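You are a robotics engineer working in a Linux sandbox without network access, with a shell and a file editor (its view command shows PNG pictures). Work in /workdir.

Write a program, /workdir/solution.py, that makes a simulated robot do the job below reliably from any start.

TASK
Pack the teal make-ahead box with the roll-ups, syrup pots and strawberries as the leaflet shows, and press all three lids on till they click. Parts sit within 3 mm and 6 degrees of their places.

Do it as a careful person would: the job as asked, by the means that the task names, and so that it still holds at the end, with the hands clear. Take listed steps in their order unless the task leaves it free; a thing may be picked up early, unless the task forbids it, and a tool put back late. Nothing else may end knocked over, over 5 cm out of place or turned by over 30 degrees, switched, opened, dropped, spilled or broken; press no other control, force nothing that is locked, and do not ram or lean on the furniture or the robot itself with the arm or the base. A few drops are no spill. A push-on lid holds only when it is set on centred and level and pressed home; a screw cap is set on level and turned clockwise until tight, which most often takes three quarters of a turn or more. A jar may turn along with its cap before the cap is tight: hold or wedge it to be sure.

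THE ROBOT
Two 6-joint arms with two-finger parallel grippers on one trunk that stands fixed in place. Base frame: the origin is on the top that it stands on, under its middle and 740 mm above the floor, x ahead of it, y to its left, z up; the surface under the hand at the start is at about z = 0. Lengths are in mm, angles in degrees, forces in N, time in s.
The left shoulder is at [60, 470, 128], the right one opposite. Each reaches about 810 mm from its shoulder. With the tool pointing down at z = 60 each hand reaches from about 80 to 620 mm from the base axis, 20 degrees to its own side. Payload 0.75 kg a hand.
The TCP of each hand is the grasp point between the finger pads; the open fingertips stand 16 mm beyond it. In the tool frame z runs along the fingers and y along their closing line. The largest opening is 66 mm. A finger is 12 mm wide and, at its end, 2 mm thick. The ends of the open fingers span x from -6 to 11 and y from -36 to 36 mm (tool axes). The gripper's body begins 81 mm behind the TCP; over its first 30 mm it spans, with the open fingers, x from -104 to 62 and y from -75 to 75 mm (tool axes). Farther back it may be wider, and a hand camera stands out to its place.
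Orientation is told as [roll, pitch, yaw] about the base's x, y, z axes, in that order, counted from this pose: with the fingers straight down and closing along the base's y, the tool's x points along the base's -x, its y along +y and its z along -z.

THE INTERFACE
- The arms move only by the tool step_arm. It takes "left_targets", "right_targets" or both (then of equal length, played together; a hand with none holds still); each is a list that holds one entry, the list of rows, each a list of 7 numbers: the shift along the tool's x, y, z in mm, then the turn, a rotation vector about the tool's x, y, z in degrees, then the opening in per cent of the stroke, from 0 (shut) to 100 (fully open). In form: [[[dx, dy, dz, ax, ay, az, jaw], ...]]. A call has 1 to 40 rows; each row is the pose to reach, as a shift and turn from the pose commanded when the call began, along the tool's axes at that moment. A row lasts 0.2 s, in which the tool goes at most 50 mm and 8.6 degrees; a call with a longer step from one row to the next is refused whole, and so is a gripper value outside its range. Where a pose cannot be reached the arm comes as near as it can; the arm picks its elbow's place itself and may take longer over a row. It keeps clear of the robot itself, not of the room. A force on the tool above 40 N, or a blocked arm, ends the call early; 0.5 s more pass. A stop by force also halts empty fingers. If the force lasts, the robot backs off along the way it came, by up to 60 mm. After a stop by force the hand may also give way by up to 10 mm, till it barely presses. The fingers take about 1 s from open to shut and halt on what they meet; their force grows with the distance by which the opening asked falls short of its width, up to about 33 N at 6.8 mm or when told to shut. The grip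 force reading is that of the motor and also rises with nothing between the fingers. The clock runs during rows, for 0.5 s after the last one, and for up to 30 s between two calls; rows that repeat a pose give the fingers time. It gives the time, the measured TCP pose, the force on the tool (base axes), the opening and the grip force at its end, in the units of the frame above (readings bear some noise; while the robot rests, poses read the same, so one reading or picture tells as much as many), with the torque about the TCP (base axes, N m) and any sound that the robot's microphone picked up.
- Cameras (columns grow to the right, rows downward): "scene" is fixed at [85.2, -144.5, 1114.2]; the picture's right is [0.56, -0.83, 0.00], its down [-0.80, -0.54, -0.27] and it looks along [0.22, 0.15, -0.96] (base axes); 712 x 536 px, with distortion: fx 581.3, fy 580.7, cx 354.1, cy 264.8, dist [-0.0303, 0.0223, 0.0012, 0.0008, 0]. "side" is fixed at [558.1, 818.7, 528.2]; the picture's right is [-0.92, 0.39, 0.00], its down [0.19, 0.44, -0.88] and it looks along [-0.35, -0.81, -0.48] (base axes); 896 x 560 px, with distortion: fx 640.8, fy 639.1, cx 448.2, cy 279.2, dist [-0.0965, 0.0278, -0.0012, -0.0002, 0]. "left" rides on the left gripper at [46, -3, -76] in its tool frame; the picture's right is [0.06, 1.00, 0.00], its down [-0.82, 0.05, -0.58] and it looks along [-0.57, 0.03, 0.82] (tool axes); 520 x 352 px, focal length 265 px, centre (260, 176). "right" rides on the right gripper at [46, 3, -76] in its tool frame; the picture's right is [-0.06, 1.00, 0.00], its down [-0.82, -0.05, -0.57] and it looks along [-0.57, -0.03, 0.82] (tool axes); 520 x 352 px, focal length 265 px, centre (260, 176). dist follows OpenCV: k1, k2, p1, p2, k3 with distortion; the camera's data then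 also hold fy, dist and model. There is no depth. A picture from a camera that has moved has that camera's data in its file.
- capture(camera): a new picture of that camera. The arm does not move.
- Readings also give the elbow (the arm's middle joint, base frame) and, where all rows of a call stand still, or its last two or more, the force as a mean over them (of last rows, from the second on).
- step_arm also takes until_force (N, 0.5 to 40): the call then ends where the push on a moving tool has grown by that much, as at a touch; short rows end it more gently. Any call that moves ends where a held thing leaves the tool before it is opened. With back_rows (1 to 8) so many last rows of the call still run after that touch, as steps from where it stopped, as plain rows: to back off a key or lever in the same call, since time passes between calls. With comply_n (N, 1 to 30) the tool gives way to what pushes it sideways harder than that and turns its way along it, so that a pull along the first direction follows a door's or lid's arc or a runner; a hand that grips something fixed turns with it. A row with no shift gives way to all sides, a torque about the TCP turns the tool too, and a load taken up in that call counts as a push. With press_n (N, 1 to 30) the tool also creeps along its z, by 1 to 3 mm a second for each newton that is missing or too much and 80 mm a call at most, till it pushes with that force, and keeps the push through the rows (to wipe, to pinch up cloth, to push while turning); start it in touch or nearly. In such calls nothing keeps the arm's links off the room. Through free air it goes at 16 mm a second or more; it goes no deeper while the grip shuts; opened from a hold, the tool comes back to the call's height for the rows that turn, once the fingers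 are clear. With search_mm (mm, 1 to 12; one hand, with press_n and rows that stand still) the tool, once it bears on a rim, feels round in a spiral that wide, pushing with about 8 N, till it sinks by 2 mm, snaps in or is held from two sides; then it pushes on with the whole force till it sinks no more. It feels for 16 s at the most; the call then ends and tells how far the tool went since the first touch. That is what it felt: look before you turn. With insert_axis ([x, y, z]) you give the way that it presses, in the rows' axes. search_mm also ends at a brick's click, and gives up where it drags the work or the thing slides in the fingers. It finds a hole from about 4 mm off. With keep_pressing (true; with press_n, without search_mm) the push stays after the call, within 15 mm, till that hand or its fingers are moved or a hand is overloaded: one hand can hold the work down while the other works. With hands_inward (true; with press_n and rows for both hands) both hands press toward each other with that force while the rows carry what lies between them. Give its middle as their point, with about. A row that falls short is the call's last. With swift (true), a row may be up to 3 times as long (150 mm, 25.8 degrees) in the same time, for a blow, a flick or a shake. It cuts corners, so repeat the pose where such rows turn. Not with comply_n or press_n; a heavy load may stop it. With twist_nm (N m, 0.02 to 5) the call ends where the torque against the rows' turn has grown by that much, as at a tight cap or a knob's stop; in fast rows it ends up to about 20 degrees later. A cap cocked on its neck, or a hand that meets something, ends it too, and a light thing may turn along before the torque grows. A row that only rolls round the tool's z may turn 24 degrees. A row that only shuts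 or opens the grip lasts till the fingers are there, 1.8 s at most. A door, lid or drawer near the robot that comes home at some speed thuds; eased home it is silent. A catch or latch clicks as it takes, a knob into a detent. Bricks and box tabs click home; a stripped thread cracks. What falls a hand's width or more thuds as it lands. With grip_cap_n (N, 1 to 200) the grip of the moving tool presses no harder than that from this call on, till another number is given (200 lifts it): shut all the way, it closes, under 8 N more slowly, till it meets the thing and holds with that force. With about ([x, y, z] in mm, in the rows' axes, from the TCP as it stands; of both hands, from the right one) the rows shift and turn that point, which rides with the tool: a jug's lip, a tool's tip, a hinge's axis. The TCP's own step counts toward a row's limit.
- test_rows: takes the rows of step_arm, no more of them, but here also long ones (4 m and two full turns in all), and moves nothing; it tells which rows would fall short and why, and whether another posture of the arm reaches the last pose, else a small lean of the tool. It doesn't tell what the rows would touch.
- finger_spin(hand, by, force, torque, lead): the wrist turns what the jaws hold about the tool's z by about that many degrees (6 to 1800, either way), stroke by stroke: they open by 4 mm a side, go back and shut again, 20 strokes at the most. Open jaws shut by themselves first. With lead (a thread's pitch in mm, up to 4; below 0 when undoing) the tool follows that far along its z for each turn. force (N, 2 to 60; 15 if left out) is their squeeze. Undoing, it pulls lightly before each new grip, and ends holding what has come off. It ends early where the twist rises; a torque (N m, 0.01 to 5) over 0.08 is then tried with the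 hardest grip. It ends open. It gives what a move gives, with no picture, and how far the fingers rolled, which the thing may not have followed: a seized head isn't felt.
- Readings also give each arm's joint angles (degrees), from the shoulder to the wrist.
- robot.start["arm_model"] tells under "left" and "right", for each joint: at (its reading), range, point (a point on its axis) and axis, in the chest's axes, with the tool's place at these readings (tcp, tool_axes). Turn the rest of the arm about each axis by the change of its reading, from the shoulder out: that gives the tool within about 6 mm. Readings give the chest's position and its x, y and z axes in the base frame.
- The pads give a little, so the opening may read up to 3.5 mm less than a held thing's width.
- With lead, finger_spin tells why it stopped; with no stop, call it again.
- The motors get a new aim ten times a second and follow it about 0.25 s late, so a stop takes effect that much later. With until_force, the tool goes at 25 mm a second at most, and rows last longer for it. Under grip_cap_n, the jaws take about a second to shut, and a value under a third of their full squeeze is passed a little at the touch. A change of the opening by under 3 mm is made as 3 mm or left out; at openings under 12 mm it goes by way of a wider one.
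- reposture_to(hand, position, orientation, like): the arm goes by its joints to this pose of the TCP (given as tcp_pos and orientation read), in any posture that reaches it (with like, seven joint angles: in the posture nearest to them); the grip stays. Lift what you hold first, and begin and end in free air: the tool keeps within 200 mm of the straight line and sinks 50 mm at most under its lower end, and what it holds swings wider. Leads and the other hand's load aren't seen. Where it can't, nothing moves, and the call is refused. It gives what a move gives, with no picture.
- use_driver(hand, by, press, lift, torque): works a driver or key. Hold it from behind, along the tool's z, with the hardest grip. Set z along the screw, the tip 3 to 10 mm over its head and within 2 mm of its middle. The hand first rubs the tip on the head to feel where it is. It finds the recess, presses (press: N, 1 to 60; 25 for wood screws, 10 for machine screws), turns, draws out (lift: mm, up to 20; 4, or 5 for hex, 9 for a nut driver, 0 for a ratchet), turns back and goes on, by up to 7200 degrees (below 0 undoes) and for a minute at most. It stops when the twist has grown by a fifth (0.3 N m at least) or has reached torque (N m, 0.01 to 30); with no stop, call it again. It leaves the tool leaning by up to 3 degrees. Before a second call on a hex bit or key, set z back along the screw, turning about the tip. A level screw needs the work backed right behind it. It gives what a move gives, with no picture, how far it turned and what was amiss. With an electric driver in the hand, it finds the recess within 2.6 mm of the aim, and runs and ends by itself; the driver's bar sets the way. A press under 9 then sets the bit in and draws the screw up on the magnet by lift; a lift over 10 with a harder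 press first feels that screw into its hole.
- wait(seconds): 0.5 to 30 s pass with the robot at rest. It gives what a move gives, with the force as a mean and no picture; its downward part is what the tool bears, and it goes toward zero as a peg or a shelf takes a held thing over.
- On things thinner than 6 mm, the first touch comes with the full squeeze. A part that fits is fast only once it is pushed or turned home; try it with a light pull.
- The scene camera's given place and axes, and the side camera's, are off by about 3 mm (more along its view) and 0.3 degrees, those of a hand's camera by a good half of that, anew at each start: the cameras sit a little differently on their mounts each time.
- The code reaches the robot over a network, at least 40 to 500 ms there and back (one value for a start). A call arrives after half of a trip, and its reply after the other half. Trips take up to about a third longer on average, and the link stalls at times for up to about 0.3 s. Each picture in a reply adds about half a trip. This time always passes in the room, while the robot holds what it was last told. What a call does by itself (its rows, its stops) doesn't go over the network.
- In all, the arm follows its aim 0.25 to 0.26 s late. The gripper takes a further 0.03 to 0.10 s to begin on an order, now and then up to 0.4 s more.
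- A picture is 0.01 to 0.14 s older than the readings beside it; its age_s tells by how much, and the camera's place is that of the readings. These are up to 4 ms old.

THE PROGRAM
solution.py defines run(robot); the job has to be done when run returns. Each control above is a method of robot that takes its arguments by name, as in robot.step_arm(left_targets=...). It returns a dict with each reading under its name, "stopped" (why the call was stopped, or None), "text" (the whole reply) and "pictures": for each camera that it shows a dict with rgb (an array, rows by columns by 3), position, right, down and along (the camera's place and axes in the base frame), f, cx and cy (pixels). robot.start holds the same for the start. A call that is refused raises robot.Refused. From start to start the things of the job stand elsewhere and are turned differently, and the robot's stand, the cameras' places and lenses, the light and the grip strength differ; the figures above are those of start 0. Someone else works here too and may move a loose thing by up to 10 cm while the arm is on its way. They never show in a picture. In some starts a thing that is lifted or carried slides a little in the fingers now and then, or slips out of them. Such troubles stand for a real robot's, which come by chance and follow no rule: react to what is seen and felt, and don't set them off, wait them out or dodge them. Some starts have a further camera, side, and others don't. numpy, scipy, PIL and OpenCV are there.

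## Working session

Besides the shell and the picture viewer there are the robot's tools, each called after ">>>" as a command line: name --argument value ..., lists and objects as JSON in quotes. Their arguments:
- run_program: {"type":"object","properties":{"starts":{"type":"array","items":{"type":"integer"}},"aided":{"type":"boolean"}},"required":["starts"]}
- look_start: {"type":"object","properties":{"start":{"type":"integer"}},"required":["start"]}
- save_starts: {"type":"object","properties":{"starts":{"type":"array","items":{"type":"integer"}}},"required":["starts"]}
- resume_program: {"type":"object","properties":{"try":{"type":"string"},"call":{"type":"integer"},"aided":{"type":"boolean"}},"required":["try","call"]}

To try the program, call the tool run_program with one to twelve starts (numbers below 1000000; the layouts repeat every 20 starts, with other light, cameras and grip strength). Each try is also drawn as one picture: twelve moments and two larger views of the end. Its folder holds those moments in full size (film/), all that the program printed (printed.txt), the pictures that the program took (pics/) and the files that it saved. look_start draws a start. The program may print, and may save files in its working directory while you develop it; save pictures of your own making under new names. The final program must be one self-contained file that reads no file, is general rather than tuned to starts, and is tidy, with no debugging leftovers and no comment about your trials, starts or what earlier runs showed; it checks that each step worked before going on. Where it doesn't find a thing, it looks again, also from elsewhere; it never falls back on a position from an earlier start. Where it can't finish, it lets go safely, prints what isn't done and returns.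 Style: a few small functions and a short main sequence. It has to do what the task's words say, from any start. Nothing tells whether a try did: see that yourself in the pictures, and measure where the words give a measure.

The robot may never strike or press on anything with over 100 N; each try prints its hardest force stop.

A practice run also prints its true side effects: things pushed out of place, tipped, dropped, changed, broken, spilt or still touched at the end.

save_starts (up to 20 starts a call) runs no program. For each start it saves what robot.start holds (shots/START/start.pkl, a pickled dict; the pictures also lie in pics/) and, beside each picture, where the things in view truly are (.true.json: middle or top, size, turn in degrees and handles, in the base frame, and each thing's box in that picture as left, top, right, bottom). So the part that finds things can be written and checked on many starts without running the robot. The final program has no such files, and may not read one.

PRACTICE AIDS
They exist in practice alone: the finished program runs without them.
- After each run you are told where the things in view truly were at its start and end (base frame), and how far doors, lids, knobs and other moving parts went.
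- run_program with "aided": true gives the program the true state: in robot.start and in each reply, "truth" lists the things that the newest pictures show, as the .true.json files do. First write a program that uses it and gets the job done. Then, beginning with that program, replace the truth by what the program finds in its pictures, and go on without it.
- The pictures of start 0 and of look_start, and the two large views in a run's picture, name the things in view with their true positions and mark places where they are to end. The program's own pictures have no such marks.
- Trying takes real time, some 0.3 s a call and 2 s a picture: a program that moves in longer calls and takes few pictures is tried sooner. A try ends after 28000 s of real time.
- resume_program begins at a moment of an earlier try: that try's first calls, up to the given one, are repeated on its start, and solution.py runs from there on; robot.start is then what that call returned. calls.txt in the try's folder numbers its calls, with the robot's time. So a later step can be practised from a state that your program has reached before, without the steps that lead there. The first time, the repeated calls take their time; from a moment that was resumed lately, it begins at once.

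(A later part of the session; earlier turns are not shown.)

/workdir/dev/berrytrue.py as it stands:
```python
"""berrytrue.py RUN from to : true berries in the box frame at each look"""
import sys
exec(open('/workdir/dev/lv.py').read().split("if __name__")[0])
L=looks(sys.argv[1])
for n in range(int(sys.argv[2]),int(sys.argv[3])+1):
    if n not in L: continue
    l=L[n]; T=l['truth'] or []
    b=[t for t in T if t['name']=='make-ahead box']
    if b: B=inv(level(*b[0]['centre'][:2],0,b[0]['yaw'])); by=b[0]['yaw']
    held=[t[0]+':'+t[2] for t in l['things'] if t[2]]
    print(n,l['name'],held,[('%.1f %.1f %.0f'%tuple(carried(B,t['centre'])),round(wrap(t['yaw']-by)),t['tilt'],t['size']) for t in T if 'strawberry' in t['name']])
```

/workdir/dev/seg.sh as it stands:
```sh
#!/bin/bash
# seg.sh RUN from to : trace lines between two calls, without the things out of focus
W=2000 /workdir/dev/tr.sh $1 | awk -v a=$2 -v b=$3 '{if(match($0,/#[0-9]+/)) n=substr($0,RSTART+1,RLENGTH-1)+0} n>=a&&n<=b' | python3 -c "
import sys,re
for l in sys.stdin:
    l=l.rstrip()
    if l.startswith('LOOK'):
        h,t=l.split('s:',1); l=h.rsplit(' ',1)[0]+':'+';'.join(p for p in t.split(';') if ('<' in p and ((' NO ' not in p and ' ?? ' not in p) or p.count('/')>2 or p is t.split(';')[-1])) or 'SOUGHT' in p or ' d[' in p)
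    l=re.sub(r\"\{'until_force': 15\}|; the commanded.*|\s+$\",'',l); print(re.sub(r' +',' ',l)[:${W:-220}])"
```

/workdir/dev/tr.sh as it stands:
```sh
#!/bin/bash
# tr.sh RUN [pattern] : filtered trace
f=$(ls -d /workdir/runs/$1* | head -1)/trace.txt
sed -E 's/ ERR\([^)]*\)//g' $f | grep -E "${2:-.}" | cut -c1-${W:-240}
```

>>> run_program --starts '[0,1,3,4]' --aided true

```text
start 0: the program ran to its end; ended at 1026 s after 678 calls; force stops 0; side effects: none; picture: runs/046_start0/film.png
truly, at the start (base frame, mm): make-ahead box middle [344.0, -11.0, 28.0], turned -83.0 degrees; long divider middle [283.0, -260.0, 27.0], turned -90.0 degrees; short divider middle [243.0, -225.0, 27.0], turned -90.0 degrees; roll-up rack middle [395.0, 359.0, 24.0], turned 87.0 degrees; french toast roll-up middle [484.0, 225.0, 22.0], turned -90.0 degrees; french toast roll-up middle [428.0, 225.0, 22.0], turned -90.0 degrees; french toast roll-up middle [372.0, 225.0, 22.0], turned -90.0 degrees; french toast roll-up middle [316.0, 225.0, 22.0], turned -90.0 degrees; syrup pot middle [260.0, 410.0, 21.0], turned -90.0 degrees; garnish strawberry middle [253.0, 260.0, 21.0], turned -90.0 degrees; syrup pot middle [260.0, 335.0, 21.0], turned -90.0 degrees; garnish strawberry middle [253.0, 185.0, 21.0], turned -90.0 degrees; syrup pot lid middle [132.0, -285.0, 5.0], turned 85.0 degrees; syrup pot lid middle [264.0, -447.0, 9.0], turned -79.0 degrees; make-ahead box lid middle [415.0, -315.0, 18.0], turned -90.0 degrees; make-ahead box leaflet middle [630.0, -10.0, 133.0], turned -90.0 degrees
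truly, at the end (base frame, mm): make-ahead box middle [344.0, -11.0, 28.0], turned -83.0 degrees; long divider middle [283.0, -260.0, 27.0], turned -90.0 degrees; short divider middle [243.0, -225.0, 27.0], turned -90.0 degrees; roll-up rack middle [395.0, 359.0, 24.0], turned 87.0 degrees; french toast roll-up middle [484.0, 225.0, 22.0], turned -90.0 degrees; french toast roll-up middle [428.0, 225.0, 22.0], turned -90.0 degrees; french toast roll-up middle [372.0, 225.0, 22.0], turned -90.0 degrees; french toast roll-up middle [316.0, 225.0, 22.0], turned -90.0 degrees; syrup pot middle [260.0, 410.0, 21.0], turned -90.0 degrees; garnish strawberry middle [253.0, 260.0, 21.0], turned -90.0 degrees; syrup pot middle [260.0, 335.0, 21.0], turned -90.0 degrees; garnish strawberry middle [253.0, 190.0, 21.0], turned -94.0 degrees; syrup pot lid middle [132.0, -285.0, 5.0], turned 85.0 degrees; syrup pot lid middle [264.0, -447.0, 9.0], turned -79.0 degrees; make-ahead box lid middle [415.0, -315.0, 18.0], turned -90.0 degrees; roll-up tray middle [365.0, 295.0, 9.0], turned -90.0 degrees
-1.9 -2.8 15.7]
RES other -38 1 held tilt 6 6 z 22.0 -> 1 true moved [ 1.  0. -1.] dyaw 0.0 seen [ 0.1 -2.6  3.7]
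RES test 25 0.3 held tilt 24 25 z 22.0 -> 38 true moved [-2. -4. -1.] dyaw -1.0 seen [-0.2 -1.9 17.5]
RES other -38 1 held tilt 6 6 z 23.0 -> 1 true moved [ 1. -1. -2.] dyaw -1.0 seen [-1.3 -2.2  2.9]
RES test -12 2 held tilt 12 12 z 23.0 -> 18 true moved [-3. -0. -2.] dyaw 2.0 seen [-3.6 -0.   2.4]
RES other -18 1 held tilt 33 33 z 22.0 -> 18 true moved [-1. -5. -1.] dyaw -5.0 seen [-2.5 -4.9 -1.3]
RES other 18 1 held tilt 15 14 z 22.0 -> 1 true moved [ 2.  2. -1.] dyaw -1.0 seen [ 0.4  1.4 -3.8]
RES test 4 2 held tilt 4 4 z 23.0 -> 18 true moved [-3.  4. -2.] dyaw 2.0 seen [-1.8  3.4  1.9]
RES other -18 1 held tilt 33 33 z 22.0 -> 29 true moved [-1. -1. -1.] dyaw -1.0 seen [-2.5 -1.5  0.7]
RES undo 29 1 held tilt 13 14 z 22.0 -> 1 true moved [ 1.  1. -1.] dyaw -3.0 seen [  0.1   1.6 -10.1]
RES test -12 0.3 held tilt 12 12 z 22.0 -> 29 true moved [-4.  4. -1.] dyaw 5.0 seen [-4.   2.3 -0.2]
RES undo 29 1 held tilt 14 14 z 22.0 -> 1 true moved [ 2.  1. -1.] dyaw -2.0 seen [ 0.1  2.  -8.5]
RES test -8 0.3 held tilt 8 8 z 21.0 -> 1 true moved [ 0. -2.  0.] dyaw 0.0 seen [-0.6 -1.2 -0.2]
RES test 16 2 held tilt 16 16 z 22.0 -> 29 true moved [-3. 11. -1.] dyaw 6.0 seen [-2.8 10.   1.6]
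RES undo 29 1 held tilt 14 14 z 22.0 -> 1 true moved [ 3.  1. -1.] dyaw -1.0 seen [ 1.   1.  -8.8]
RES test 20 0.3 held tilt 20 18 z 22.0 -> 29 true moved [-3. 12. -1.] dyaw 6.0 seen [-3.2 11.4  0.8]
RES undo 29 1 held tilt 14 14 z 22.0 -> 1 true moved [ 1.  2. -1.] dyaw -2.0 seen [-1.   1.8 -9.2]
RES test -2 2 held tilt 2 2 z 23.0 -> 1 true moved [ 0.  0. -2.] dyaw 0.0 seen [-1.2  0.1 -1. ]
RES test 20 2 held tilt 20 19 z 22.0 -> 38 true moved [-1. -7. -1.] dyaw 0.0 seen [-1.7 -5.4 17.1]
RES other -38 1 held tilt 6 5 z 23.0 -> 1 true moved [ 1.  0. -2.] dyaw 0.0 seen [-1.2 -2.5  4.1]
RES test -12 3.6 held tilt 12 12 z 25.0 -> 29 true moved [-5.  3. -4.] dyaw 6.0 seen [-5.7  2.2  7.3]
RES undo 29 1 held tilt 14 14 z 22.0 -> 1 true moved [ 3.  1. -1.] dyaw 0.0 seen [ 1.4  1.2 -6.5]
RES test 16 0.3 held tilt 16 13 z 22.0 -> 29 true moved [-3. 10. -1.] dyaw 6.0 seen [-3.3  9.5  1.4]
RES undo 29 1 held tilt 14 14 z 23.0 -> 29 true moved [-1.  8. -2.] dyaw 4.0 seen [-1.2  7.9 -5.1]
RES undo 29 1 held tilt 14 14 z 22.0 -> 1 true moved [ 1.  1. -1.] dyaw -2.0 seen [-0.2  1.5 -8.9]
RES test 0 0.3 held tilt 1 1 z 21.0 -> 1 true moved [0. 0. 0.] dyaw 0.0 seen [ 0.4 -0.7 -1.1]

start 1: the program ran to its end; ended at 869 s after 649 calls; force stops 0; side effects: none; picture: runs/046_start1/film.png
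truly, at the start (base frame, mm): make-ahead box middle [362.0, -19.0, 28.0], turned -93.0 degrees; long divider middle [130.0, -268.0, 23.0], turned -130.0 degrees; short divider middle [243.0, -225.0, 27.0], turned -90.0 degrees; roll-up rack middle [410.0, 380.0, 24.0], turned -90.0 degrees; french toast roll-up middle [484.0, 225.0, 22.0], turned -90.0 degrees; french toast roll-up middle [428.0, 225.0, 22.0], turned -90.0 degrees; french toast roll-up middle [372.0, 225.0, 22.0], turned -90.0 degrees; french toast roll-up middle [316.0, 225.0, 22.0], turned -90.0 degrees; syrup pot middle [240.0, 425.0, 21.0], turned 82.0 degrees; garnish strawberry middle [253.0, 260.0, 21.0], turned -90.0 degrees; syrup pot middle [260.0, 335.0, 21.0], turned -90.0 degrees; garnish strawberry middle [253.0, 185.0, 21.0], turned -90.0 degrees; syrup pot lid middle [245.0, -345.0, 9.0], turned -90.0 degrees; syrup pot lid middle [261.0, -447.0, 9.0], turned 12.0 degrees; make-ahead box lid middle [415.0, -315.0, 18.0], turned -90.0 degrees; roll-up tray middle [365.0, 295.0, 9.0], turned -90.0 degrees
truly, at the end (base frame, mm): make-ahead box middle [362.0, -19.0, 28.0], turned -93.0 degrees; long divider middle [130.0, -268.0, 23.0], turned -130.0 degrees; short divider middle [243.0, -225.0, 27.0], turned -90.0 degrees; roll-up rack middle [410.0, 380.0, 24.0], turned -90.0 degrees; french toast roll-up middle [484.0, 225.0, 22.0], turned -90.0 degrees; french toast roll-up middle [428.0, 225.0, 22.0], turned -90.0 degrees; french toast roll-up middle [372.0, 225.0, 22.0], turned -90.0 degrees; french toast roll-up middle [316.0, 225.0, 22.0], turned -90.0 degrees; syrup pot middle [240.0, 425.0, 21.0], turned 82.0 degrees; garnish strawberry middle [253.0, 260.0, 21.0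], turned -90.0 degrees; syrup pot middle [260.0, 335.0, 21.0], turned -90.0 degrees; garnish strawberry middle [252.0, 188.0, 21.0], turned -93.0 degrees; syrup pot lid middle [245.0, -345.0, 9.0], turned -90.0 degrees; syrup pot lid middle [261.0, -447.0, 9.0], turned 12.0 degrees; make-ahead box lid middle [415.0, -315.0, 18.0], turned -90.0 degrees; roll-up tray middle [365.0, 295.0, 9.0], turned -90.0 degrees
ed [0. 0. 0.] dyaw 0.0 seen [-0.8 -0.9  0.3]
RES test -5 2 held tilt 5 5 z 23.0 -> 0 true moved [ 0. -2. -2.] dyaw 0.0 seen [ 0.9 -1.8 -0.1]
RES test 12 3.6 held tilt 12 12 z 25.0 -> 0 true moved [ 1.  3. -4.] dyaw 1.0 seen [0.9 2.9 0.4]
RES test -5 0.3 held tilt 5 5 z 22.0 -> 0 true moved [ 0. -1. -1.] dyaw 1.0 seen [ 0.3 -3.1  1.2]
RES test 0 2 held tilt 0 0 z 22.0 -> 0 true moved [-1. -0. -1.] dyaw 0.0 seen [-2.  -0.2  0.1]
RES test 16 2 held tilt 16 16 z 23.0 -> 0 true moved [-0.  4. -2.] dyaw 0.0 seen [ 0.3  4.3 -0.4]
RES test 4 3.6 held tilt 4 4 z 24.0 -> 29 true moved [-4.  8. -3.] dyaw 7.0 seen [-3.4  6.1  4.2]
RES undo 29 1 held tilt 14 14 z 23.0 -> 0 true moved [ 3.  0. -2.] dyaw -1.0 seen [ 1.   2.1 -6. ]
RES test -12 2 held tilt 12 12 z 23.0 -> 29 true moved [-4.  3. -2.] dyaw 6.0 seen [-2.2  0.1  2.6]
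RES undo 29 1 held tilt 14 14 z 23.0 -> 0 true moved [ 3.  1. -2.] dyaw 0.0 seen [ 1.2  2.5 -6.8]
RES test -8 3.6 held tilt 8 8 z 25.0 -> 0 true moved [ 0. -3. -4.] dyaw 1.0 seen [-0.6 -3.1  0. ]
RES test 8 2 held tilt 8 8 z 23.0 -> 0 true moved [ 1.  2. -2.] dyaw 0.0 seen [-0.   0.9  0.2]
RES test 25 0.3 held tilt 25 25 z 23.0 -> 39 true moved [-2. -4. -2.] dyaw -1.0 seen [-0.5 -1.7 18.5]
RES other -39 1 held tilt 4 4 z 23.0 -> 0 true moved [ 1. -1. -2.] dyaw 0.0 seen [-1.5 -2.6  4.9]
RES test -8 2 held tilt 8 8 z 22.0 -> 0 true moved [ 0. -3. -1.] dyaw 0.0 seen [-2.3 -2.8  0.9]
RES test -12 0.3 held tilt 12 11 z 22.0 -> 0 true moved [ 0. -4. -1.] dyaw -1.0 seen [-0.8 -2.5 -1.1]
RES test 8 0.3 held tilt 8 8 z 22.0 -> 0 true moved [-0.  2. -1.] dyaw 0.0 seen [ 0.7  2.3 -0.5]
RES test -2 3.6 held tilt 2 2 z 25.0 -> 0 true moved [ 0. -1. -4.] dyaw 0.0 seen [-2.1 -0.6  0.2]
RES test 20 0.3 held tilt 20 20 z 23.0 -> 39 true moved [-2. -8. -2.] dyaw -1.0 seen [-0.1 -4.8 19. ]
RES other -39 1 held tilt 4 4 z 23.0 -> 0 true moved [ 1. -1. -2.] dyaw 0.0 seen [ 0.3 -3.2  4.5]
RES test -5 3.6 held tilt 5 5 z 24.0 -> 0 true moved [ 0. -2. -3.] dyaw 1.0 seen [-1.4 -1.6  1.1]
RES test 25 2 held tilt 25 25 z 23.0 -> 39 true moved [-1. -6. -2.] dyaw 0.0 seen [ 0.7 -3.6 19.4]
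RES other -39 1 held tilt 4 4 z 22.0 -> 0 true moved [ 1.  0. -1.] dyaw 1.0 seen [-1.3 -3.   4.9]
RES test 8 3.6 held tilt 8 8 z 24.0 -> 0 true moved [-0.  2. -3.] dyaw 0.0 seen [-0.2  2.1  0.2]
RES test 12 2 held tilt 11 11 z 23.0 -> 0 true moved [ 1.  3. -2.] dyaw 1.0 seen [-0.7  2.   1.1]
RES test 16 0.3 held tilt 16 13 z 22.0 -> 0 true moved [ 1.  4. -1.] dyaw 1.0 seen [-0.3  3.6  0.9]

start 3: the program ran to its end; ended at 991 s after 652 calls; force stops 0; side effects: none; picture: runs/046_start3/film.png
truly, at the start (base frame, mm): make-ahead box middle [363.0, -5.0, 28.0], turned -92.0 degrees; long divider middle [283.0, -260.0, 27.0], turned -90.0 degrees; short divider middle [243.0, -225.0, 27.0], turned -90.0 degrees; roll-up rack middle [410.0, 380.0, 24.0], turned -90.0 degrees; french toast roll-up middle [484.0, 225.0, 22.0], turned -90.0 degrees; french toast roll-up middle [428.0, 225.0, 22.0], turned -90.0 degrees; french toast roll-up middle [372.0, 225.0, 22.0], turned -90.0 degrees; french toast roll-up middle [316.0, 225.0, 22.0], turned -90.0 degrees; syrup pot middle [239.0, 432.0, 21.0], turned -100.0 degrees; garnish strawberry middle [253.0, 260.0, 21.0], turned -90.0 degrees; syrup pot middle [260.0, 335.0, 21.0], turned -90.0 degrees; garnish strawberry middle [253.0, 185.0, 21.0], turned -90.0 degrees; syrup pot lid middle [139.0, -303.0, 5.0], turned 36.0 degrees; syrup pot lid middle [255.0, -425.0, 9.0], turned -90.0 degrees; make-ahead box lid middle [415.0, -315.0, 18.0], turned -90.0 degrees; roll-up tray middle [365.0, 295.0, 9.0], turned -90.0 degrees
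truly, at the end (base frame, mm): make-ahead box middle [363.0, -5.0, 28.0], turned -92.0 degrees; long divider middle [283.0, -260.0, 27.0], turned -90.0 degrees; short divider middle [243.0, -225.0, 27.0], turned -90.0 degrees; roll-up rack middle [410.0, 380.0, 24.0], turned -90.0 degrees; french toast roll-up middle [484.0, 225.0, 22.0], turned -90.0 degrees; french toast roll-up middle [428.0, 225.0, 22.0], turned -90.0 degrees; french toast roll-up middle [372.0, 225.0, 22.0], turned -90.0 degrees; french toast roll-up middle [316.0, 225.0, 22.0], turned -90.0 degrees; syrup pot middle [239.0, 432.0, 21.0], turned -100.0 degrees; garnish strawberry middle [253.0, 260.0, 21.0], turned -90.0 degrees; syrup pot middle [260.0, 335.0, 21.0], turned -90.0 degrees; garnish strawberry middle [250.0, 183.0, 21.0], turned -91.0 degrees; syrup pot lid middle [139.0, -303.0, 5.0], turned 36.0 degrees; syrup pot lid middle [255.0, -425.0, 9.0], turned -90.0 degrees; make-ahead box lid middle [415.0, -315.0, 18.0], turned -90.0 degrees; roll-up tray middle [365.0, 295.0, 9.0], turned -90.0 degrees
 0. -2. -1.] dyaw -1.0 seen [-0.2 -2.  -0.2]
RES test 8 0.3 held tilt 8 2 z 21.0 -> 0 true moved [0. 0. 0.] dyaw 0.0 seen [0.7 1.2 0.1]
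RES test 20 3.6 held tilt 20 20 z 25.0 -> 39 true moved [-2. -6. -4.] dyaw -2.0 seen [ 0.6 -3.5 19. ]
RES other -39 1 held tilt 4 5 z 23.0 -> 0 true moved [ 0. -1. -2.] dyaw 0.0 seen [-1.2 -2.9  3.9]
RES test 20 2 held tilt 20 20 z 23.0 -> 39 true moved [-1. -7. -2.] dyaw 0.0 seen [ 0.5 -5.5 21.4]
RES other -39 1 held tilt 5 5 z 23.0 -> 0 true moved [ 1. -1. -2.] dyaw 0.0 seen [-0.3 -2.7  3.2]
RES test 0 3.6 held tilt 0 0 z 24.0 -> 0 true moved [-1. -1. -3.] dyaw -1.0 seen [-0.7 -0.5 -0.1]
RES test 20 0.3 held tilt 20 16 z 22.0 -> 0 true moved [-0.  4. -1.] dyaw -1.0 seen [ 0.7  4.3 -0.2]
RES test 16 3.6 held tilt 16 16 z 25.0 -> 0 true moved [ 1.  4. -4.] dyaw 1.0 seen [-0.3  4.3  1.1]
RES test -12 0.3 held tilt 12 12 z 22.0 -> 0 true moved [ 0. -3. -1.] dyaw -2.0 seen [ 0.2 -3.2 -1. ]
RES test -12 3.6 held tilt 12 12 z 25.0 -> 29 true moved [-4.  4. -4.] dyaw 7.0 seen [-3.4  2.7  4.9]
RES undo 29 1 held tilt 13 13 z 23.0 -> 0 true moved [ 3.  0. -2.] dyaw 0.0 seen [ 2.1  1.6 -5.2]
RES test -12 2 held tilt 12 12 z 23.0 -> 18 true moved [-4. -0. -1.] dyaw 1.0 seen [-2.2 -1.5  1.8]
RES other -18 1 held tilt 33 33 z 22.0 -> 29 true moved [-1. -1. -1.] dyaw -1.0 seen [-1.2 -2.   1.8]
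RES undo 29 1 held tilt 14 14 z 23.0 -> 0 true moved [ 3.  1. -2.] dyaw 0.0 seen [ 2.2  0.6 -5.8]
RES test 16 0.3 held tilt 16 16 z 22.0 -> 0 true moved [-0.  4. -1.] dyaw 0.0 seen [2.2 3.4 0.1]
RES test 12 3.6 held tilt 12 12 z 25.0 -> 0 true moved [ 1.  4. -4.] dyaw 0.0 seen [0.7 4.5 0.1]
RES test 4 2 held tilt 4 4 z 24.0 -> 0 true moved [-0.  1. -3.] dyaw 0.0 seen [0.2 1.2 0.6]
RES test 4 0.3 held tilt 4 4 z 22.0 -> 0 true moved [-0.  1. -1.] dyaw 0.0 seen [ 0.7  1.3 -0.3]
RES test 16 2 held tilt 16 16 z 23.0 -> 0 true moved [-0.  4. -2.] dyaw 0.0 seen [1.2 4.5 0.3]
RES test 4 3.6 held tilt 4 4 z 24.0 -> 18 true moved [-3.  4. -2.] dyaw 2.0 seen [0.4 4.  4.2]
RES other -18 1 held tilt 33 30 z 22.0 -> 29 true moved [-1. -0. -1.] dyaw 0.0 seen [-1.4 -2.   2.7]
RES undo 29 1 held tilt 14 14 z 23.0 -> 29 true moved [-0.  9. -1.] dyaw 6.0 seen [ 1.8  8.4 -0.5]
RES undo 29 1 held tilt 14 14 z 23.0 -> 0 true moved [ 1.  1. -2.] dyaw -4.0 seen [ 1.2  2.3 -9.4]
RES test -8 3.6 held tilt 8 8 z 24.0 -> 0 true moved [ 0. -2. -3.] dyaw 0.0 seen [ 0.6 -0.9 -1. ]
RES test -8 2 held tilt 8 8 z 22.0 -> 0 true moved [ 0. -3. -1.] dyaw 0.0 seen [-0.2 -2.4  0.5]

start 4: the program ran to its end; ended at 721 s after 529 calls; force stops 0; side effects: none; picture: runs/046_start4/film.png
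truly, at the start (base frame, mm): make-ahead box middle [337.0, -18.0, 28.0], turned -92.0 degrees; long divider middle [283.0, -260.0, 27.0], turned -90.0 degrees; short divider middle [243.0, -225.0, 27.0], turned -90.0 degrees; roll-up rack middle [399.0, 349.0, 25.0], turned -87.0 degrees; french toast roll-up middle [484.0, 225.0, 22.0], turned -90.0 degrees; french toast roll-up middle [428.0, 225.0, 22.0], turned -90.0 degrees; french toast roll-up middle [372.0, 225.0, 22.0], turned -90.0 degrees; french toast roll-up middle [316.0, 225.0, 22.0], turned -90.0 degrees; syrup pot middle [269.0, 432.0, 21.0], turned 171.0 degrees; garnish strawberry middle [253.0, 260.0, 21.0], turned -90.0 degrees; syrup pot middle [260.0, 335.0, 21.0], turned -90.0 degrees; garnish strawberry middle [253.0, 185.0, 21.0], turned -90.0 degrees; syrup pot lid middle [109.0, -269.0, 5.0], turned -92.0 degrees; syrup pot lid middle [255.0, -425.0, 9.0], turned -90.0 degrees; make-ahead box lid middle [415.0, -315.0, 18.0], turned -90.0 degrees; roll-up tray middle [365.0, 295.0, 9.0], turned -90.0 degrees
truly, at the end (base frame, mm): make-ahead box middle [337.0, -18.0, 28.0], turned -92.0 degrees; long divider middle [283.0, -260.0, 27.0], turned -90.0 degrees; short divider middle [243.0, -225.0, 27.0], turned -90.0 degrees; roll-up rack middle [399.0, 349.0, 25.0], turned -87.0 degrees; french toast roll-up middle [484.0, 225.0, 22.0], turned -90.0 degrees; french toast roll-up middle [428.0, 225.0, 22.0], turned -90.0 degrees; french toast roll-up middle [372.0, 225.0, 22.0], turned -90.0 degrees; french toast roll-up middle [316.0, 225.0, 22.0], turned -90.0 degrees; syrup pot middle [269.0, 432.0, 21.0], turned 171.0 degrees; garnish strawberry middle [253.0, 260.0, 21.0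], turned -90.0 degrees; syrup pot middle [260.0, 335.0, 21.0], turned -90.0 degrees; garnish strawberry middle [245.0, 193.0, 21.0], turned -91.0 degrees; syrup pot lid middle [109.0, -269.0, 5.0], turned -92.0 degrees; syrup pot lid middle [255.0, -425.0, 9.0], turned -90.0 degrees; make-ahead box lid middle [415.0, -315.0, 18.0], turned -90.0 degrees; roll-up tray middle [365.0, 295.0, 9.0], turned -90.0 degrees
true moved [0. 0. 0.] dyaw -1.0 seen [-0.8 -0.3 -1.1]
RES test -2 3.6 held tilt 2 2 z 25.0 -> 0 true moved [ 0. -1. -4.] dyaw 0.0 seen [-1.  -0.2  0.2]
RES test 4 3.6 held tilt 4 4 z 25.0 -> 29 true moved [-3.  8. -4.] dyaw 7.0 seen [-3.2  6.8  3.8]
RES undo 29 1 held tilt 14 14 z 23.0 -> 0 true moved [ 2.  0. -2.] dyaw 0.0 seen [-0.5  2.1 -7.1]
RES test 20 3.6 held tilt 20 20 z 25.0 -> 39 true moved [-2. -6. -4.] dyaw -2.0 seen [-1.4 -4.4 16.7]
RES other -39 1 held tilt 5 4 z 23.0 -> 0 true moved [ 1.  0. -2.] dyaw 0.0 seen [-1.8 -1.6  3.8]
RES test 0 3.6 held tilt 0 0 z 25.0 -> 0 true moved [ 0.  0. -4.] dyaw 0.0 seen [-0.8 -0.2  0.4]
RES test 8 2 held tilt 8 8 z 24.0 -> 0 true moved [-0.  2. -3.] dyaw 1.0 seen [1.5 2.2 0.9]
RES test 12 0.3 held tilt 12 6 z 22.0 -> 0 true moved [ 1.  2. -1.] dyaw 0.0 seen [0.  1.4 1.2]
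RES test 8 3.6 held tilt 8 8 z 24.0 -> 0 true moved [-0.  1. -3.] dyaw 0.0 seen [-1.5  0.9  0. ]
RES test 4 2 held tilt 3 3 z 23.0 -> 0 true moved [ 0.  0. -2.] dyaw 1.0 seen [-0.9 -1.4  1.4]
RES test -5 3.6 held tilt 5 5 z 25.0 -> 0 true moved [ 0. -1. -4.] dyaw 0.0 seen [-2.1 -1.8 -0.5]
RES test 16 0.3 held tilt 16 13 z 22.0 -> 0 true moved [-1.  3. -1.] dyaw -2.0 seen [-0.3  4.1 -1.3]
RES test -8 0.3 held tilt 8 8 z 22.0 -> 0 true moved [ 0. -2. -1.] dyaw -1.0 seen [-2.2 -2.6 -0.2]
RES test 0 0.3 held tilt 0 0 z 22.0 -> 0 true moved [ 0.  0. -1.] dyaw 0.0 seen [-1.1 -0.2  0.2]
RES test -8 2 held tilt 8 8 z 22.0 -> 0 true moved [ 0. -2. -1.] dyaw 0.0 seen [-2.3 -2.5  0.6]
RES test 8 0.3 held tilt 8 2 z 21.0 -> 0 true moved [-0.  1.  0.] dyaw 0.0 seen [-1.6  1.2  0.3]
RES test -12 0.3 held tilt 12 9 z 22.0 -> 0 true moved [ 1. -3. -1.] dyaw 1.0 seen [-0.5 -3.  -0.4]
RES test 25 0.3 held tilt 25 22 z 22.0 -> 39 true moved [-1. -7. -1.] dyaw 0.0 seen [-0.7 -3.1 20.3]
RES other -39 1 held tilt 4 4 z 24.0 -> 0 true moved [ 1.  0. -3.] dyaw 0.0 seen [-1.1 -1.5  3.9]
RES test 20 0.3 held tilt 19 17 z 23.0 -> 0 true moved [ 1.  4. -2.] dyaw 0.0 seen [-0.   3.5  0.7]
RES test -2 2 held tilt 2 2 z 23.0 -> 0 true moved [ 0.  0. -2.] dyaw 0.0 seen [-1.3 -0.6  0.1]
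RES test 12 3.6 held tilt 12 12 z 25.0 -> 0 true moved [ 1.  3. -4.] dyaw 1.0 seen [-0.6  2.7  0.9]
RES test 16 3.6 held tilt 16 16 z 25.0 -> 0 true moved [-0.  4. -4.] dyaw 0.0 seen [-0.6  4.3  0.3]
RES test 4 0.3 held tilt 4 4 z 23.0 -> 0 true moved [-0.  1. -2.] dyaw 0.0 seen [-0.2  0.4  0.1]
RES test 12 2 held tilt 12 12 z 23.0 -> 0 true moved [ 1.  3. -2.] dyaw 0.0 seen [0.6 3.4 0. ]
```

```bash
cd /workdir && cp w/sol045.py solution.py && cat runs/046_*/printed.txt | grep "^RES test" | awk '{k=$3" "$4; r[k]=r[k]" "$12} END{for(k in r) print k":"r[k]}' | sort -n -k1,1 -k2,2 | column -c 200; cat runs/046_*/printed.txt | grep "^RES undo" | awk '{print $12}' | sort | uniq -c
```

```text
      9 0
      6 1
      3 29bash: column: command not found
```

```bash
cd /workdir && cat runs/046_*/printed.txt | grep "^RES test" | awk '{k=$3" "$4; r[k]=r[k]" "$12} END{for(k in r) print k":"r[k]}' | sort -k1,1n -k2,2n | paste - - -
```

```text
-12 0.3: 29 0 0 0	-12 2: 18 29 18 0	-12 3.6: 29 18 29 0
-8 0.3: 1 0 0 0	-8 2: 0 0 0 0	-8 3.6: 0 0 0
-5 0.3: 0 0 0 0	-5 2: 1 0 0 0	-5 3.6: 0 0 0 0
-2 0.3: 0 0 0 0	-2 2: 1 0 0	-2 3.6: 0 0 0 0
0 0.3: 1 0 0	0 2: 0 0 0 0	0 3.6: 0 0 0 0
4 0.3: 1 0 0 0	4 2: 18 18 0 0	4 3.6: 0 29 18 29
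8 0.3: 0 0 0 0	8 2: 1 0 0 0	8 3.6: 18 0 18 0
12 0.3: 1 0 0 0	12 2: 0 0 0 0	12 3.6: 0 0 0 0
16 0.3: 29 0 0 0	16 2: 29 0 0 0	16 3.6: 0 0 0 0
20 0.3: 29 39 0 0	20 2: 38 39 39 39	20 3.6: 38 39 39 39
25 0.3: 38 39 39 39	25 2: 38 39 39 39	25 3.6: 38 39 39
```

```bash
cd /workdir && grep SHIFT w/berrystory.txt | cut -c1-170; for r in 037_start79 039_start86 043_start105; do echo $r; n=$(awk '/-- shift strawberry/{f=1} f&&/^LOOK/{print $2; exit}' runs/$r/trace.txt); c=$(awk '/-- shift strawberry/{f=1} f&&/^LOOK/{print $3; exit}' runs/$r/trace.txt | tr -d '#'); python3 dev/berrytrue.py $r $n $((n+3)) | sed 's/, \[43.0, 33.0, 32.0\]//g'; W=130 dev/seg.sh $r $c $((c+11)) | grep -v LOOK; done
```

```text
031:70 [2.87 0.9°: 0.6 2.8 | 33.2 -46.6 88 t0] SHIFT [3.04 0.1°: 2.7 -1.5 | 37.2 -44.7 88 t0] SHIFT [1.25 0.1°: -1.1 0.6 | 35.2 -48.6 89 t0]
037:74 [2.15 1.3°: -1.2 -1.7 | 38.0 47.0 91 t0] SHIFT !the fingers do not get round t! [2.19 1.7°: -1.3 -1.8 | 38.0 47.0 91 t0] SHIFT [1.02 0.3°: 0.3 1. | 35.0 48.0 89 t0
037:77 [1.95 0.3°: -1.5 -1.3 | 38.0 46.0 90 t0] SHIFT [0.59 1.6°: -0.6 -0.1 | 36.0 47.0 90 t0]
037:78 [2.22 1.0°: -1.3 -1.8 | 39.0 47.0 90 t0] SHIFT [1.36 0.6°: 1.1 -0.7 | 37.0 49.0 88 t0]
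037:79 [1.97 0.3°: -1.5 -1.3 | 38.0 46.0 90 t0] SHIFT [7.21 6.9°: -2.4 6.8 | 28.0 44.0 94 t29] SHIFT !stopped in row 7 (right hand):! [7.14 7.6°: -2.4 6.7 | 28.0 44.0 94 
037:80 [2.18 1.2°: -1.6 -1.5 | 38.8 45.3 90 t0] SHIFT [1.44 1.0°: 1.2 -0.8 | 38.8 48.3 88 t0]
037:82 [3.32 1.0°: -1.5 -3. | 39.0 46.0 91 t0] SHIFT [1.53 1.1°: -0.4 -1.5 | 38.0 47.0 91 t0]
037:82 [1.99 0.6°: 0.7 -1.9 | 39.0 -45.0 91 t0] SHIFT [1.05 0.2°: -0.8 0.7 | 36.0 -48.0 91 t0]
039:86 [2.27 0.0°: 1.2 2. | 33.0 -46.0 89 t0] SHIFT [6.33 7.4°: -2.7 5.7 | 28.0 -51.0 95 t29] SHIFT !the fingers do not get round t! [6.22 11.°: -0.3 6.2 | 28.0 -49.0 96 
039:86 [0.86 11.°: 0.1 -0.9 | 35.0 -48.0 82 t29] SHIFT [0.13 8.5°: -0.1 0.1 | 34.0 -49.0 96 t29] SHIFT !the fingers do not get round t! [1.4 12.°: 1.4 -0.1 | 34.0 -47.0 9
043:105 [3.17 1.2°: -0.9 -3. | 40.0 46.0 90 t0] SHIFT [4.82 2.7°: -2.1 4.4 | 30.0 43.0 91 t29] SHIFT [1.75 1.0°: -1.8 0.1 | 35.0 45.0 87 t29]
043:99 [2.56 1.6°: -1.9 -1.7 | 38.2 45.7 90 t0] SHIFT [1.53 0.1°: -0.9 1.2 | 36.0 47.0 87 t0]
044:110 [0.26 21.°: -0.1 0.2 | 34.0 -49.0 105 t29] SHIFT [2.42 4.3°: 1.5 1.9 | 33.0 -46.0 83 t29] SHIFT [0.39 1.5°: -0.3 0.3 | 34.0 -49.0 86 t29]
044:111 [4.24 8.9°: -3.6 2.2 | 32.0 43.0 97 t29] SHIFT [0.76 1.2°: -0.5 -0.6 | 35.0 46.0 89 t29]
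044:111 [2.42 0.6°: 1. -2.2 | 38.2 -46.7 89 t0] SHIFT [2.33 1.8°: 2.3 -0.2 | 36.2 -45.6 91 t0]
044:115 [3.36 1.4°: -0.9 -3.2 | 39.0 46.0 92 t0] SHIFT [0.51 0.5°: 0.4 0.3 | 35.0 48.0 90 t0]
045:118 [5.18 8.0°: -1.4 5. | 30.0 44.0 94 t29] SHIFT [0.38 1.2°: -0.2 -0.3 | 35.0 45.0 104 t29]
037_start79
186 right [] [('-256.0 62.0 21', 0, 0), ('38.0 46.0 20', 90, 0)]
187 right ['strawberry:right'] [('-256.0 62.0 21', 0, 0), ('36.0 48.0 22', 89, 2)]
188 left ['strawberry:right'] [('-256.0 62.0 21', 0, 0), ('36.0 48.0 22', 89, 2)]
189 right [] [('-256.0 62.0 21', 0, 0), ('28.0 44.0 20', 94, 29)]
 #485 t=1000 r (241.3 -29.8 29.9 | -88.6 tilt 0.1) o49.0 F[-1.1, 1.0, 3.7] g0.0 miss [-2.2 1.3 1.3]
 #486 t=1001 r (238.9 -29.5 29.4 | -88.2 tilt 0.4) o41.4 F[-1.0, 0.1, 9.9] g3.0 {'grip_cap_n': 5}
 #487 t=1004 r (245.1 -27.8 32.3 | -89.4 tilt 0.1) o39.3 F[-1.1, -3.2, 0.0] g5.6 miss [ 0.1 0.1 -0.3]
-- let_go strawberry box right
 #490 t=1008 r (243.4 -26.9 32.4 | -89.6 tilt 0.2) o47.1 F[-2.3, -2.8, 1.2] g0.1
 #491 t=1010 r (243.3 -27.4 95.3 | -89.6 tilt 0.5) o47.1 F[0.1, 0.0, -2.6] g0.0 miss [-0.3 -0.6 -0.7]
-- approach strawberry right
 #492 t=1012 r (243.6 -65.3 137.2 | -90.1 tilt 0.2) o66.0 F[1.9, 3.6, 0.6] g0.0 miss [ 0.5 -1.3 -0.7]
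 #494 t=1015 r (242.7 -22.4 96.8 | -82.8 tilt 0.2) o66.0 F[-1.1, -3.7, -0.2] g0.1 miss [0. 0.7 0.8]
039_start86
212 right [] [('33.0 -46.0 20', 89, 0), ('36.0 47.0 20', 89, 0)]
213 right ['strawberry:right'] [('35.0 -46.0 23', 89, 0), ('36.0 47.0 20', 89, 0)]
214 left ['strawberry:right'] [('35.0 -46.0 23', 89, 0), ('36.0 47.0 20', 89, 0)]
215 right [] [('28.0 -51.0 20', 95, 29), ('36.0 47.0 20', 89, 0)]
 #552 t=911 r (148.1 -28.7 31.6 | -90.4 tilt 0.2) o47.4 F[1.5, 0.0, 2.1] g0.1 miss [1.4 0.8 0.4]
 #553 t=913 r (147.5 -29.2 31.0 | -90.4 tilt 0.2) o39.4 F[0.0, 0.9, 3.7] g4.4 {'grip_cap_n': 5}
 #554 t=914 r (146.1 -31.3 34.6 | -90.6 tilt 0.2) o39.6 F[0.5, 3.5, -1.2] g4.3 miss [ 0.4 -0.1 0.6]
-- let_go strawberry box right
 #557 t=917 r (145.8 -31.6 35.0 | -90.7 tilt 0.2) o46.5 F[1.0, 3.4, -1.9] g0.0
 #558 t=920 r (146.0 -31.6 96.6 | -91.2 tilt 0.3) o46.6 F[0.7, 1.0, -1.5] g0.0 miss [ 0.1 -0.2 0.6]
-- approach strawberry right
 #559 t=922 r (145.8 -66.4 138.0 | -91.2 tilt 0.4) o65.6 F[0.5, 2.6, -0.1] g0.1 miss [0.7 0.5 0.1]
 #561 t=924 r (144.4 -25.2 98.0 | -83.1 tilt 0.1) o65.6 F[-0.5, -2.5, 0.2] g0.1 miss [1.7 0.2 2. ]
043_start105
199 right [] [('-256.0 50.0 21', 0, 0), ('40.0 46.0 20', 90, 0)]
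200 right ['strawberry:right'] [('-256.0 50.0 21', 0, 0), ('34.0 49.0 22', 88, 16)]
201 left ['strawberry:right'] [('-256.0 50.0 21', 0, 0), ('34.0 49.0 22', 88, 16)]
202 right [] [('-256.0 50.0 21', 0, 0), ('30.0 43.0 20', 91, 29)]
 #521 t=905 r (242.3 -32.7 32.5 | -88.4 tilt 0.0) o47.6 F[-0.3, 0.6, 1.2] g0.0 miss [-0.8 -0. 1.4]
 #522 t=906 r (242.1 -33.0 30.7 | -88.6 tilt 0.2) o40.0 F[-0.4, -1.5, 1.6] g3.3 {'grip_cap_n': 5}
 #523 t=908 r (243.4 -28.0 37.2 | -89.9 tilt 0.2) o35.2 F[-1.4, -2.3, 3.6] g4.6 miss [-0.7 1.8 3.3]
 #526 t=911 r (243.5 -27.6 36.4 | -90.2 tilt 0.3) o35.2 F[-0.3, 0.6, 8.8] g5.7 miss [-0.6 2.6 5.7]
 #527 t=912 r (243.9 -27.7 36.3 | -90.1 tilt 0.4) o35.2 F[-1.6, -1.3, 10.9] g5.9 miss [-0.3 2.5 5.6]
 #528 t=914 r (244.2 -27.6 35.7 | -89.7 tilt 0.4) o35.6 F[0.6, 1.2, 12.8] g7.0 miss [0.1 2.6 5. ]
-- let_go strawberry box right
 #529 t=915 r (242.0 -30.1 29.7 | -89.8 tilt 0.5) o46.4 F[-0.9, -0.5, 8.7] g0.1
 #530 t=918 r (242.9 -33.2 89.3 | -89.9 tilt 1.5) o46.8 F[0.9, 1.4, -2.2] g0.0 miss [ 0.7 -3.6 -6.6]
-- approach strawberry right
 #531 t=920 r (242.7 -68.3 131.5 | -89.9 tilt 1.2) o65.6 F[2.3, 2.9, -0.7] g0.1 miss [ 0.7 -3.4 -6.4]
```

```bash
cd /workdir && grep '!' w/berrystory.txt | cut -c1-100; python3 dev/lv.py 045_start120 178,179,181,191,204,212 3 1.0; W=170 dev/seg.sh 045_start120 445 490 | grep -v "^LOOK" | cut -c1-170 | head -60
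```

```text
029:50 !the strawberry is not where it! [1.62 1.4°: 1.6 -0.1 | 37.0 -45.0 91 t0]
037:74 [2.15 1.3°: -1.2 -1.7 | 38.0 47.0 91 t0] SHIFT !the fingers do not get round t! [2.19 1.7°: -
037:79 [1.97 0.3°: -1.5 -1.3 | 38.0 46.0 90 t0] SHIFT [7.21 6.9°: -2.4 6.8 | 28.0 44.0 94 t29] SHIFT
039:86 [2.27 0.0°: 1.2 2. | 33.0 -46.0 89 t0] SHIFT [6.33 7.4°: -2.7 5.7 | 28.0 -51.0 95 t29] SHIFT 
039:86 [0.86 11.°: 0.1 -0.9 | 35.0 -48.0 82 t29] SHIFT [0.13 8.5°: -0.1 0.1 | 34.0 -49.0 96 t29] SHI
039:88 !stopped in row 14 (left hand):! [5.94 34.°: 4.5 3.9 | 28.5 -44.0 67 t29] !stopped in row 8 (
039:93 !the strawberry is not where it! [1.53 1.1°: 0.8 -1.3 | 37.2 -45.7 90 t0]
044:110 !the strawberry is not where it! [0.68 1.2°: 0.4 0.6 | 34.0 -49.0 105 t29] [1.07 11.°: -0.1 
045:120 !stopped in row 16 (left hand):! [13.12 138°: 9.7 8.9 | 28.0 62.0 -46 t110] !stopped in row 
-- insert strawberry left
-- carry strawberry left
 #446 t=786 l (262.6 186.5 122.4 | 1.4 tilt 0.3) o41.2 F[-0.9, -0.3, -3.0] g3.1 miss [1.2 1.2 0.3]
 #447 t=790 l (243.4 -36.2 122.5 | 90.6 tilt 0.3) o25.6 F[0.8, -1.9, 1.4] g0.0 stopped in row 16 (left hand): the held thing left the tool
PRINT Setback: stopped in row 16 (left hand): the held thing left the tool
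-- recover
 #448 t=795 l (250.7 493.1 249.7 | 129.8 tilt 1.2) o0.0 F[1.6, 0.6, 0.8] g8.3 miss [ 0.7 3.1 -0.3]
 #449 t=798 r (206.5 -132.6 218.8 | -112.8 tilt 6.8) o65.5 F[-1.5, -2.2, -1.4] g0.1 miss [ 1.4 -1.5 1.1]
 #451 t=803 r (285.2 -131.6 223.1 | -74.1 tilt 6.9) o65.5 F[-1.5, -2.0, -2.0] g0.0 miss [-0.2 1.2 -0.3]
-- approach strawberry left
 #453 t=810 r (316.0 -225.0 209.8 | -70.0 tilt 32.0) o65.5 F[3.3, 1.0, 0.8] g0.0 miss [ 0.2 3.8 -1.2]
 #454 t=815 l (213.8 9.8 141.4 | 164.7 tilt 16.7) o65.7 F[-0.6, 3.3, -0.3] g0.0 miss [-1. -1.8 -2.1]
 #456 t=817 l (254.1 -12.3 97.2 | 164.5 tilt 17.1) o65.7 F[-2.1, 4.3, 0.1] g0.1 miss [1. 0.6 1.4]
CHECK strawberry False offset [ 13.12 11.64 138.52] tries 1 rel [ 9.7 8.9 11.6 0. 0. -138.5] TRUE in box (28.0 62.0 4.3 | -46.0 tilt 0.0) 110
-- grasp strawberry left
 #459 t=821 l (254.9 -14.2 98.0 | 164.5 tilt 17.2) o50.7 F[-1.7, 3.6, -0.3] g0.2
 #460 t=823 l (253.5 -14.9 70.9 | 153.5 tilt 16.9) o50.7 F[-1.2, -0.4, 1.5] g0.1 miss [ 0.4 -0.6 1.6]
 #462 t=826 l (253.4 -20.9 46.7 | 153.7 tilt 16.7) o48.3 F[-1.4, 1.5, 3.0] g0.7 stopped in row 8 (left hand): the force on the tool changed by as much as was asked
PRINT Setback: stopped in row 8 (left hand): the force on the tool changed by as much as was asked
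-- recover
 #463 t=829 l (250.5 -3.3 104.6 | 153.3 tilt 15.7) o48.1 F[0.7, -0.4, -1.4] g0.0
 #464 t=831 l (252.1 15.7 172.3 | 153.6 tilt 15.7) o48.1 F[0.2, 0.0, -2.7] g0.2
-- approach strawberry left
 #465 t=841 l (263.0 -22.2 155.4 | -28.4 tilt 11.7) o65.9 F[-2.3, 3.1, -0.9] g0.0 miss [ 3.7 2.1 -0.2]
 #467 t=844 l (240.1 -20.8 94.6 | -22.3 tilt 11.9) o65.9 F[0.6, -1.1, 2.3] g0.0 miss [-0. 0.2 -0.4]
CHECK strawberry False offset [ 13.27 11.48 131.82] tries 1 rel [ 12.5 4.5 11.5 0. 0. -131.8] TRUE in box (29.0 62.0 4.3 | -49.0 tilt 0.0) 111
-- grasp strawberry left
 #470 t=848 l (240.7 -20.9 92.8 | -22.2 tilt 12.0) o48.1 F[0.1, 1.5, 0.4] g0.1
 #471 t=850 l (245.4 -22.3 68.9 | -21.6 tilt 11.9) o48.1 F[-0.3, 0.2, 1.1] g0.0 miss [1. 1.9 0.5]
 #473 t=853 l (246.2 -24.3 65.4 | -20.4 tilt 12.5) o48.8 F[-0.9, 2.7, 5.6] g2.0 stopped in row 5 (left hand): the force on the tool changed by as much as was asked
PRINT Setback: stopped in row 5 (left hand): the force on the tool changed by as much as was asked
-- recover
 #474 t=855 l (236.9 -17.4 122.7 | -20.6 tilt 11.8) o48.1 F[0.2, -0.7, -1.3] g0.0
-- approach strawberry left
 #475 t=858 l (274.9 -4.5 154.6 | -20.3 tilt 16.5) o65.9 F[2.6, -3.8, -0.3] g0.0 miss [-0.6 0.2 0.6]
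 #477 t=861 l (245.6 -7.5 97.3 | -20.2 tilt 16.7) o65.9 F[0.8, -1.2, 1.8] g0.1 miss [-1.4 1.3 2.5]
CHECK strawberry False offset [ 13.4 11.28 130.89] tries 1 rel [ 12.5 4.7 11.3 0. -0. -130.9] TRUE in box (29.0 61.0 4.3 | -49.0 tilt 0.0) 111
-- grasp strawberry left
 #480 t=866 l (245.5 -7.2 95.3 | -20.0 tilt 16.6) o48.3 F[0.4, -0.5, 0.3] g0.1
 #481 t=868 l (247.7 -16.7 66.4 | -19.1 tilt 16.8) o48.3 F[-0.9, 0.7, 0.3] g0.2 miss [-1.2 -0.1 -1.6]
 #483 t=871 l (252.2 -23.5 42.5 | -18.4 tilt 16.9) o48.6 F[-0.6, 2.7, 2.8] g0.6 stopped in row 8 (left hand): the force on the tool changed by as much as was asked
PRINT Setback: stopped in row 8 (left hand): the force on the tool changed by as much as was asked
-- recover
 #484 t=873 l (249.0 -2.9 99.7 | -18.7 tilt 15.7) o48.3 F[-0.4, -0.6, -2.2] g0.1
 #485 t=875 l (247.9 10.8 167.3 | -18.5 tilt 15.8) o48.3 F[0.1, -0.9, -2.8] g0.0
-- approach strawberry left
 #486 t=879 l (275.3 -2.4 153.6 | -19.1 tilt 16.2) o65.9 F[-1.8, 3.3, -0.7] g0.0 miss [-0.2 2.2 -0.1]
 #488 t=881 l (246.0 -10.0 96.0 | -15.9 tilt 16.6) o65.9 F[1.2, -1.4, 0.0] g0.1 miss [0.5 1.3 1.1]
CHECK strawberry False offset [ 13.11 11.16 126.63] tries 1 rel [ 11.6 6.1 11.1 0.1 -0. -126.6] TRUE in box (30.0 58.0 2.3 | -55.0 tilt 0.0) 118
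-- grasp strawberry left
```

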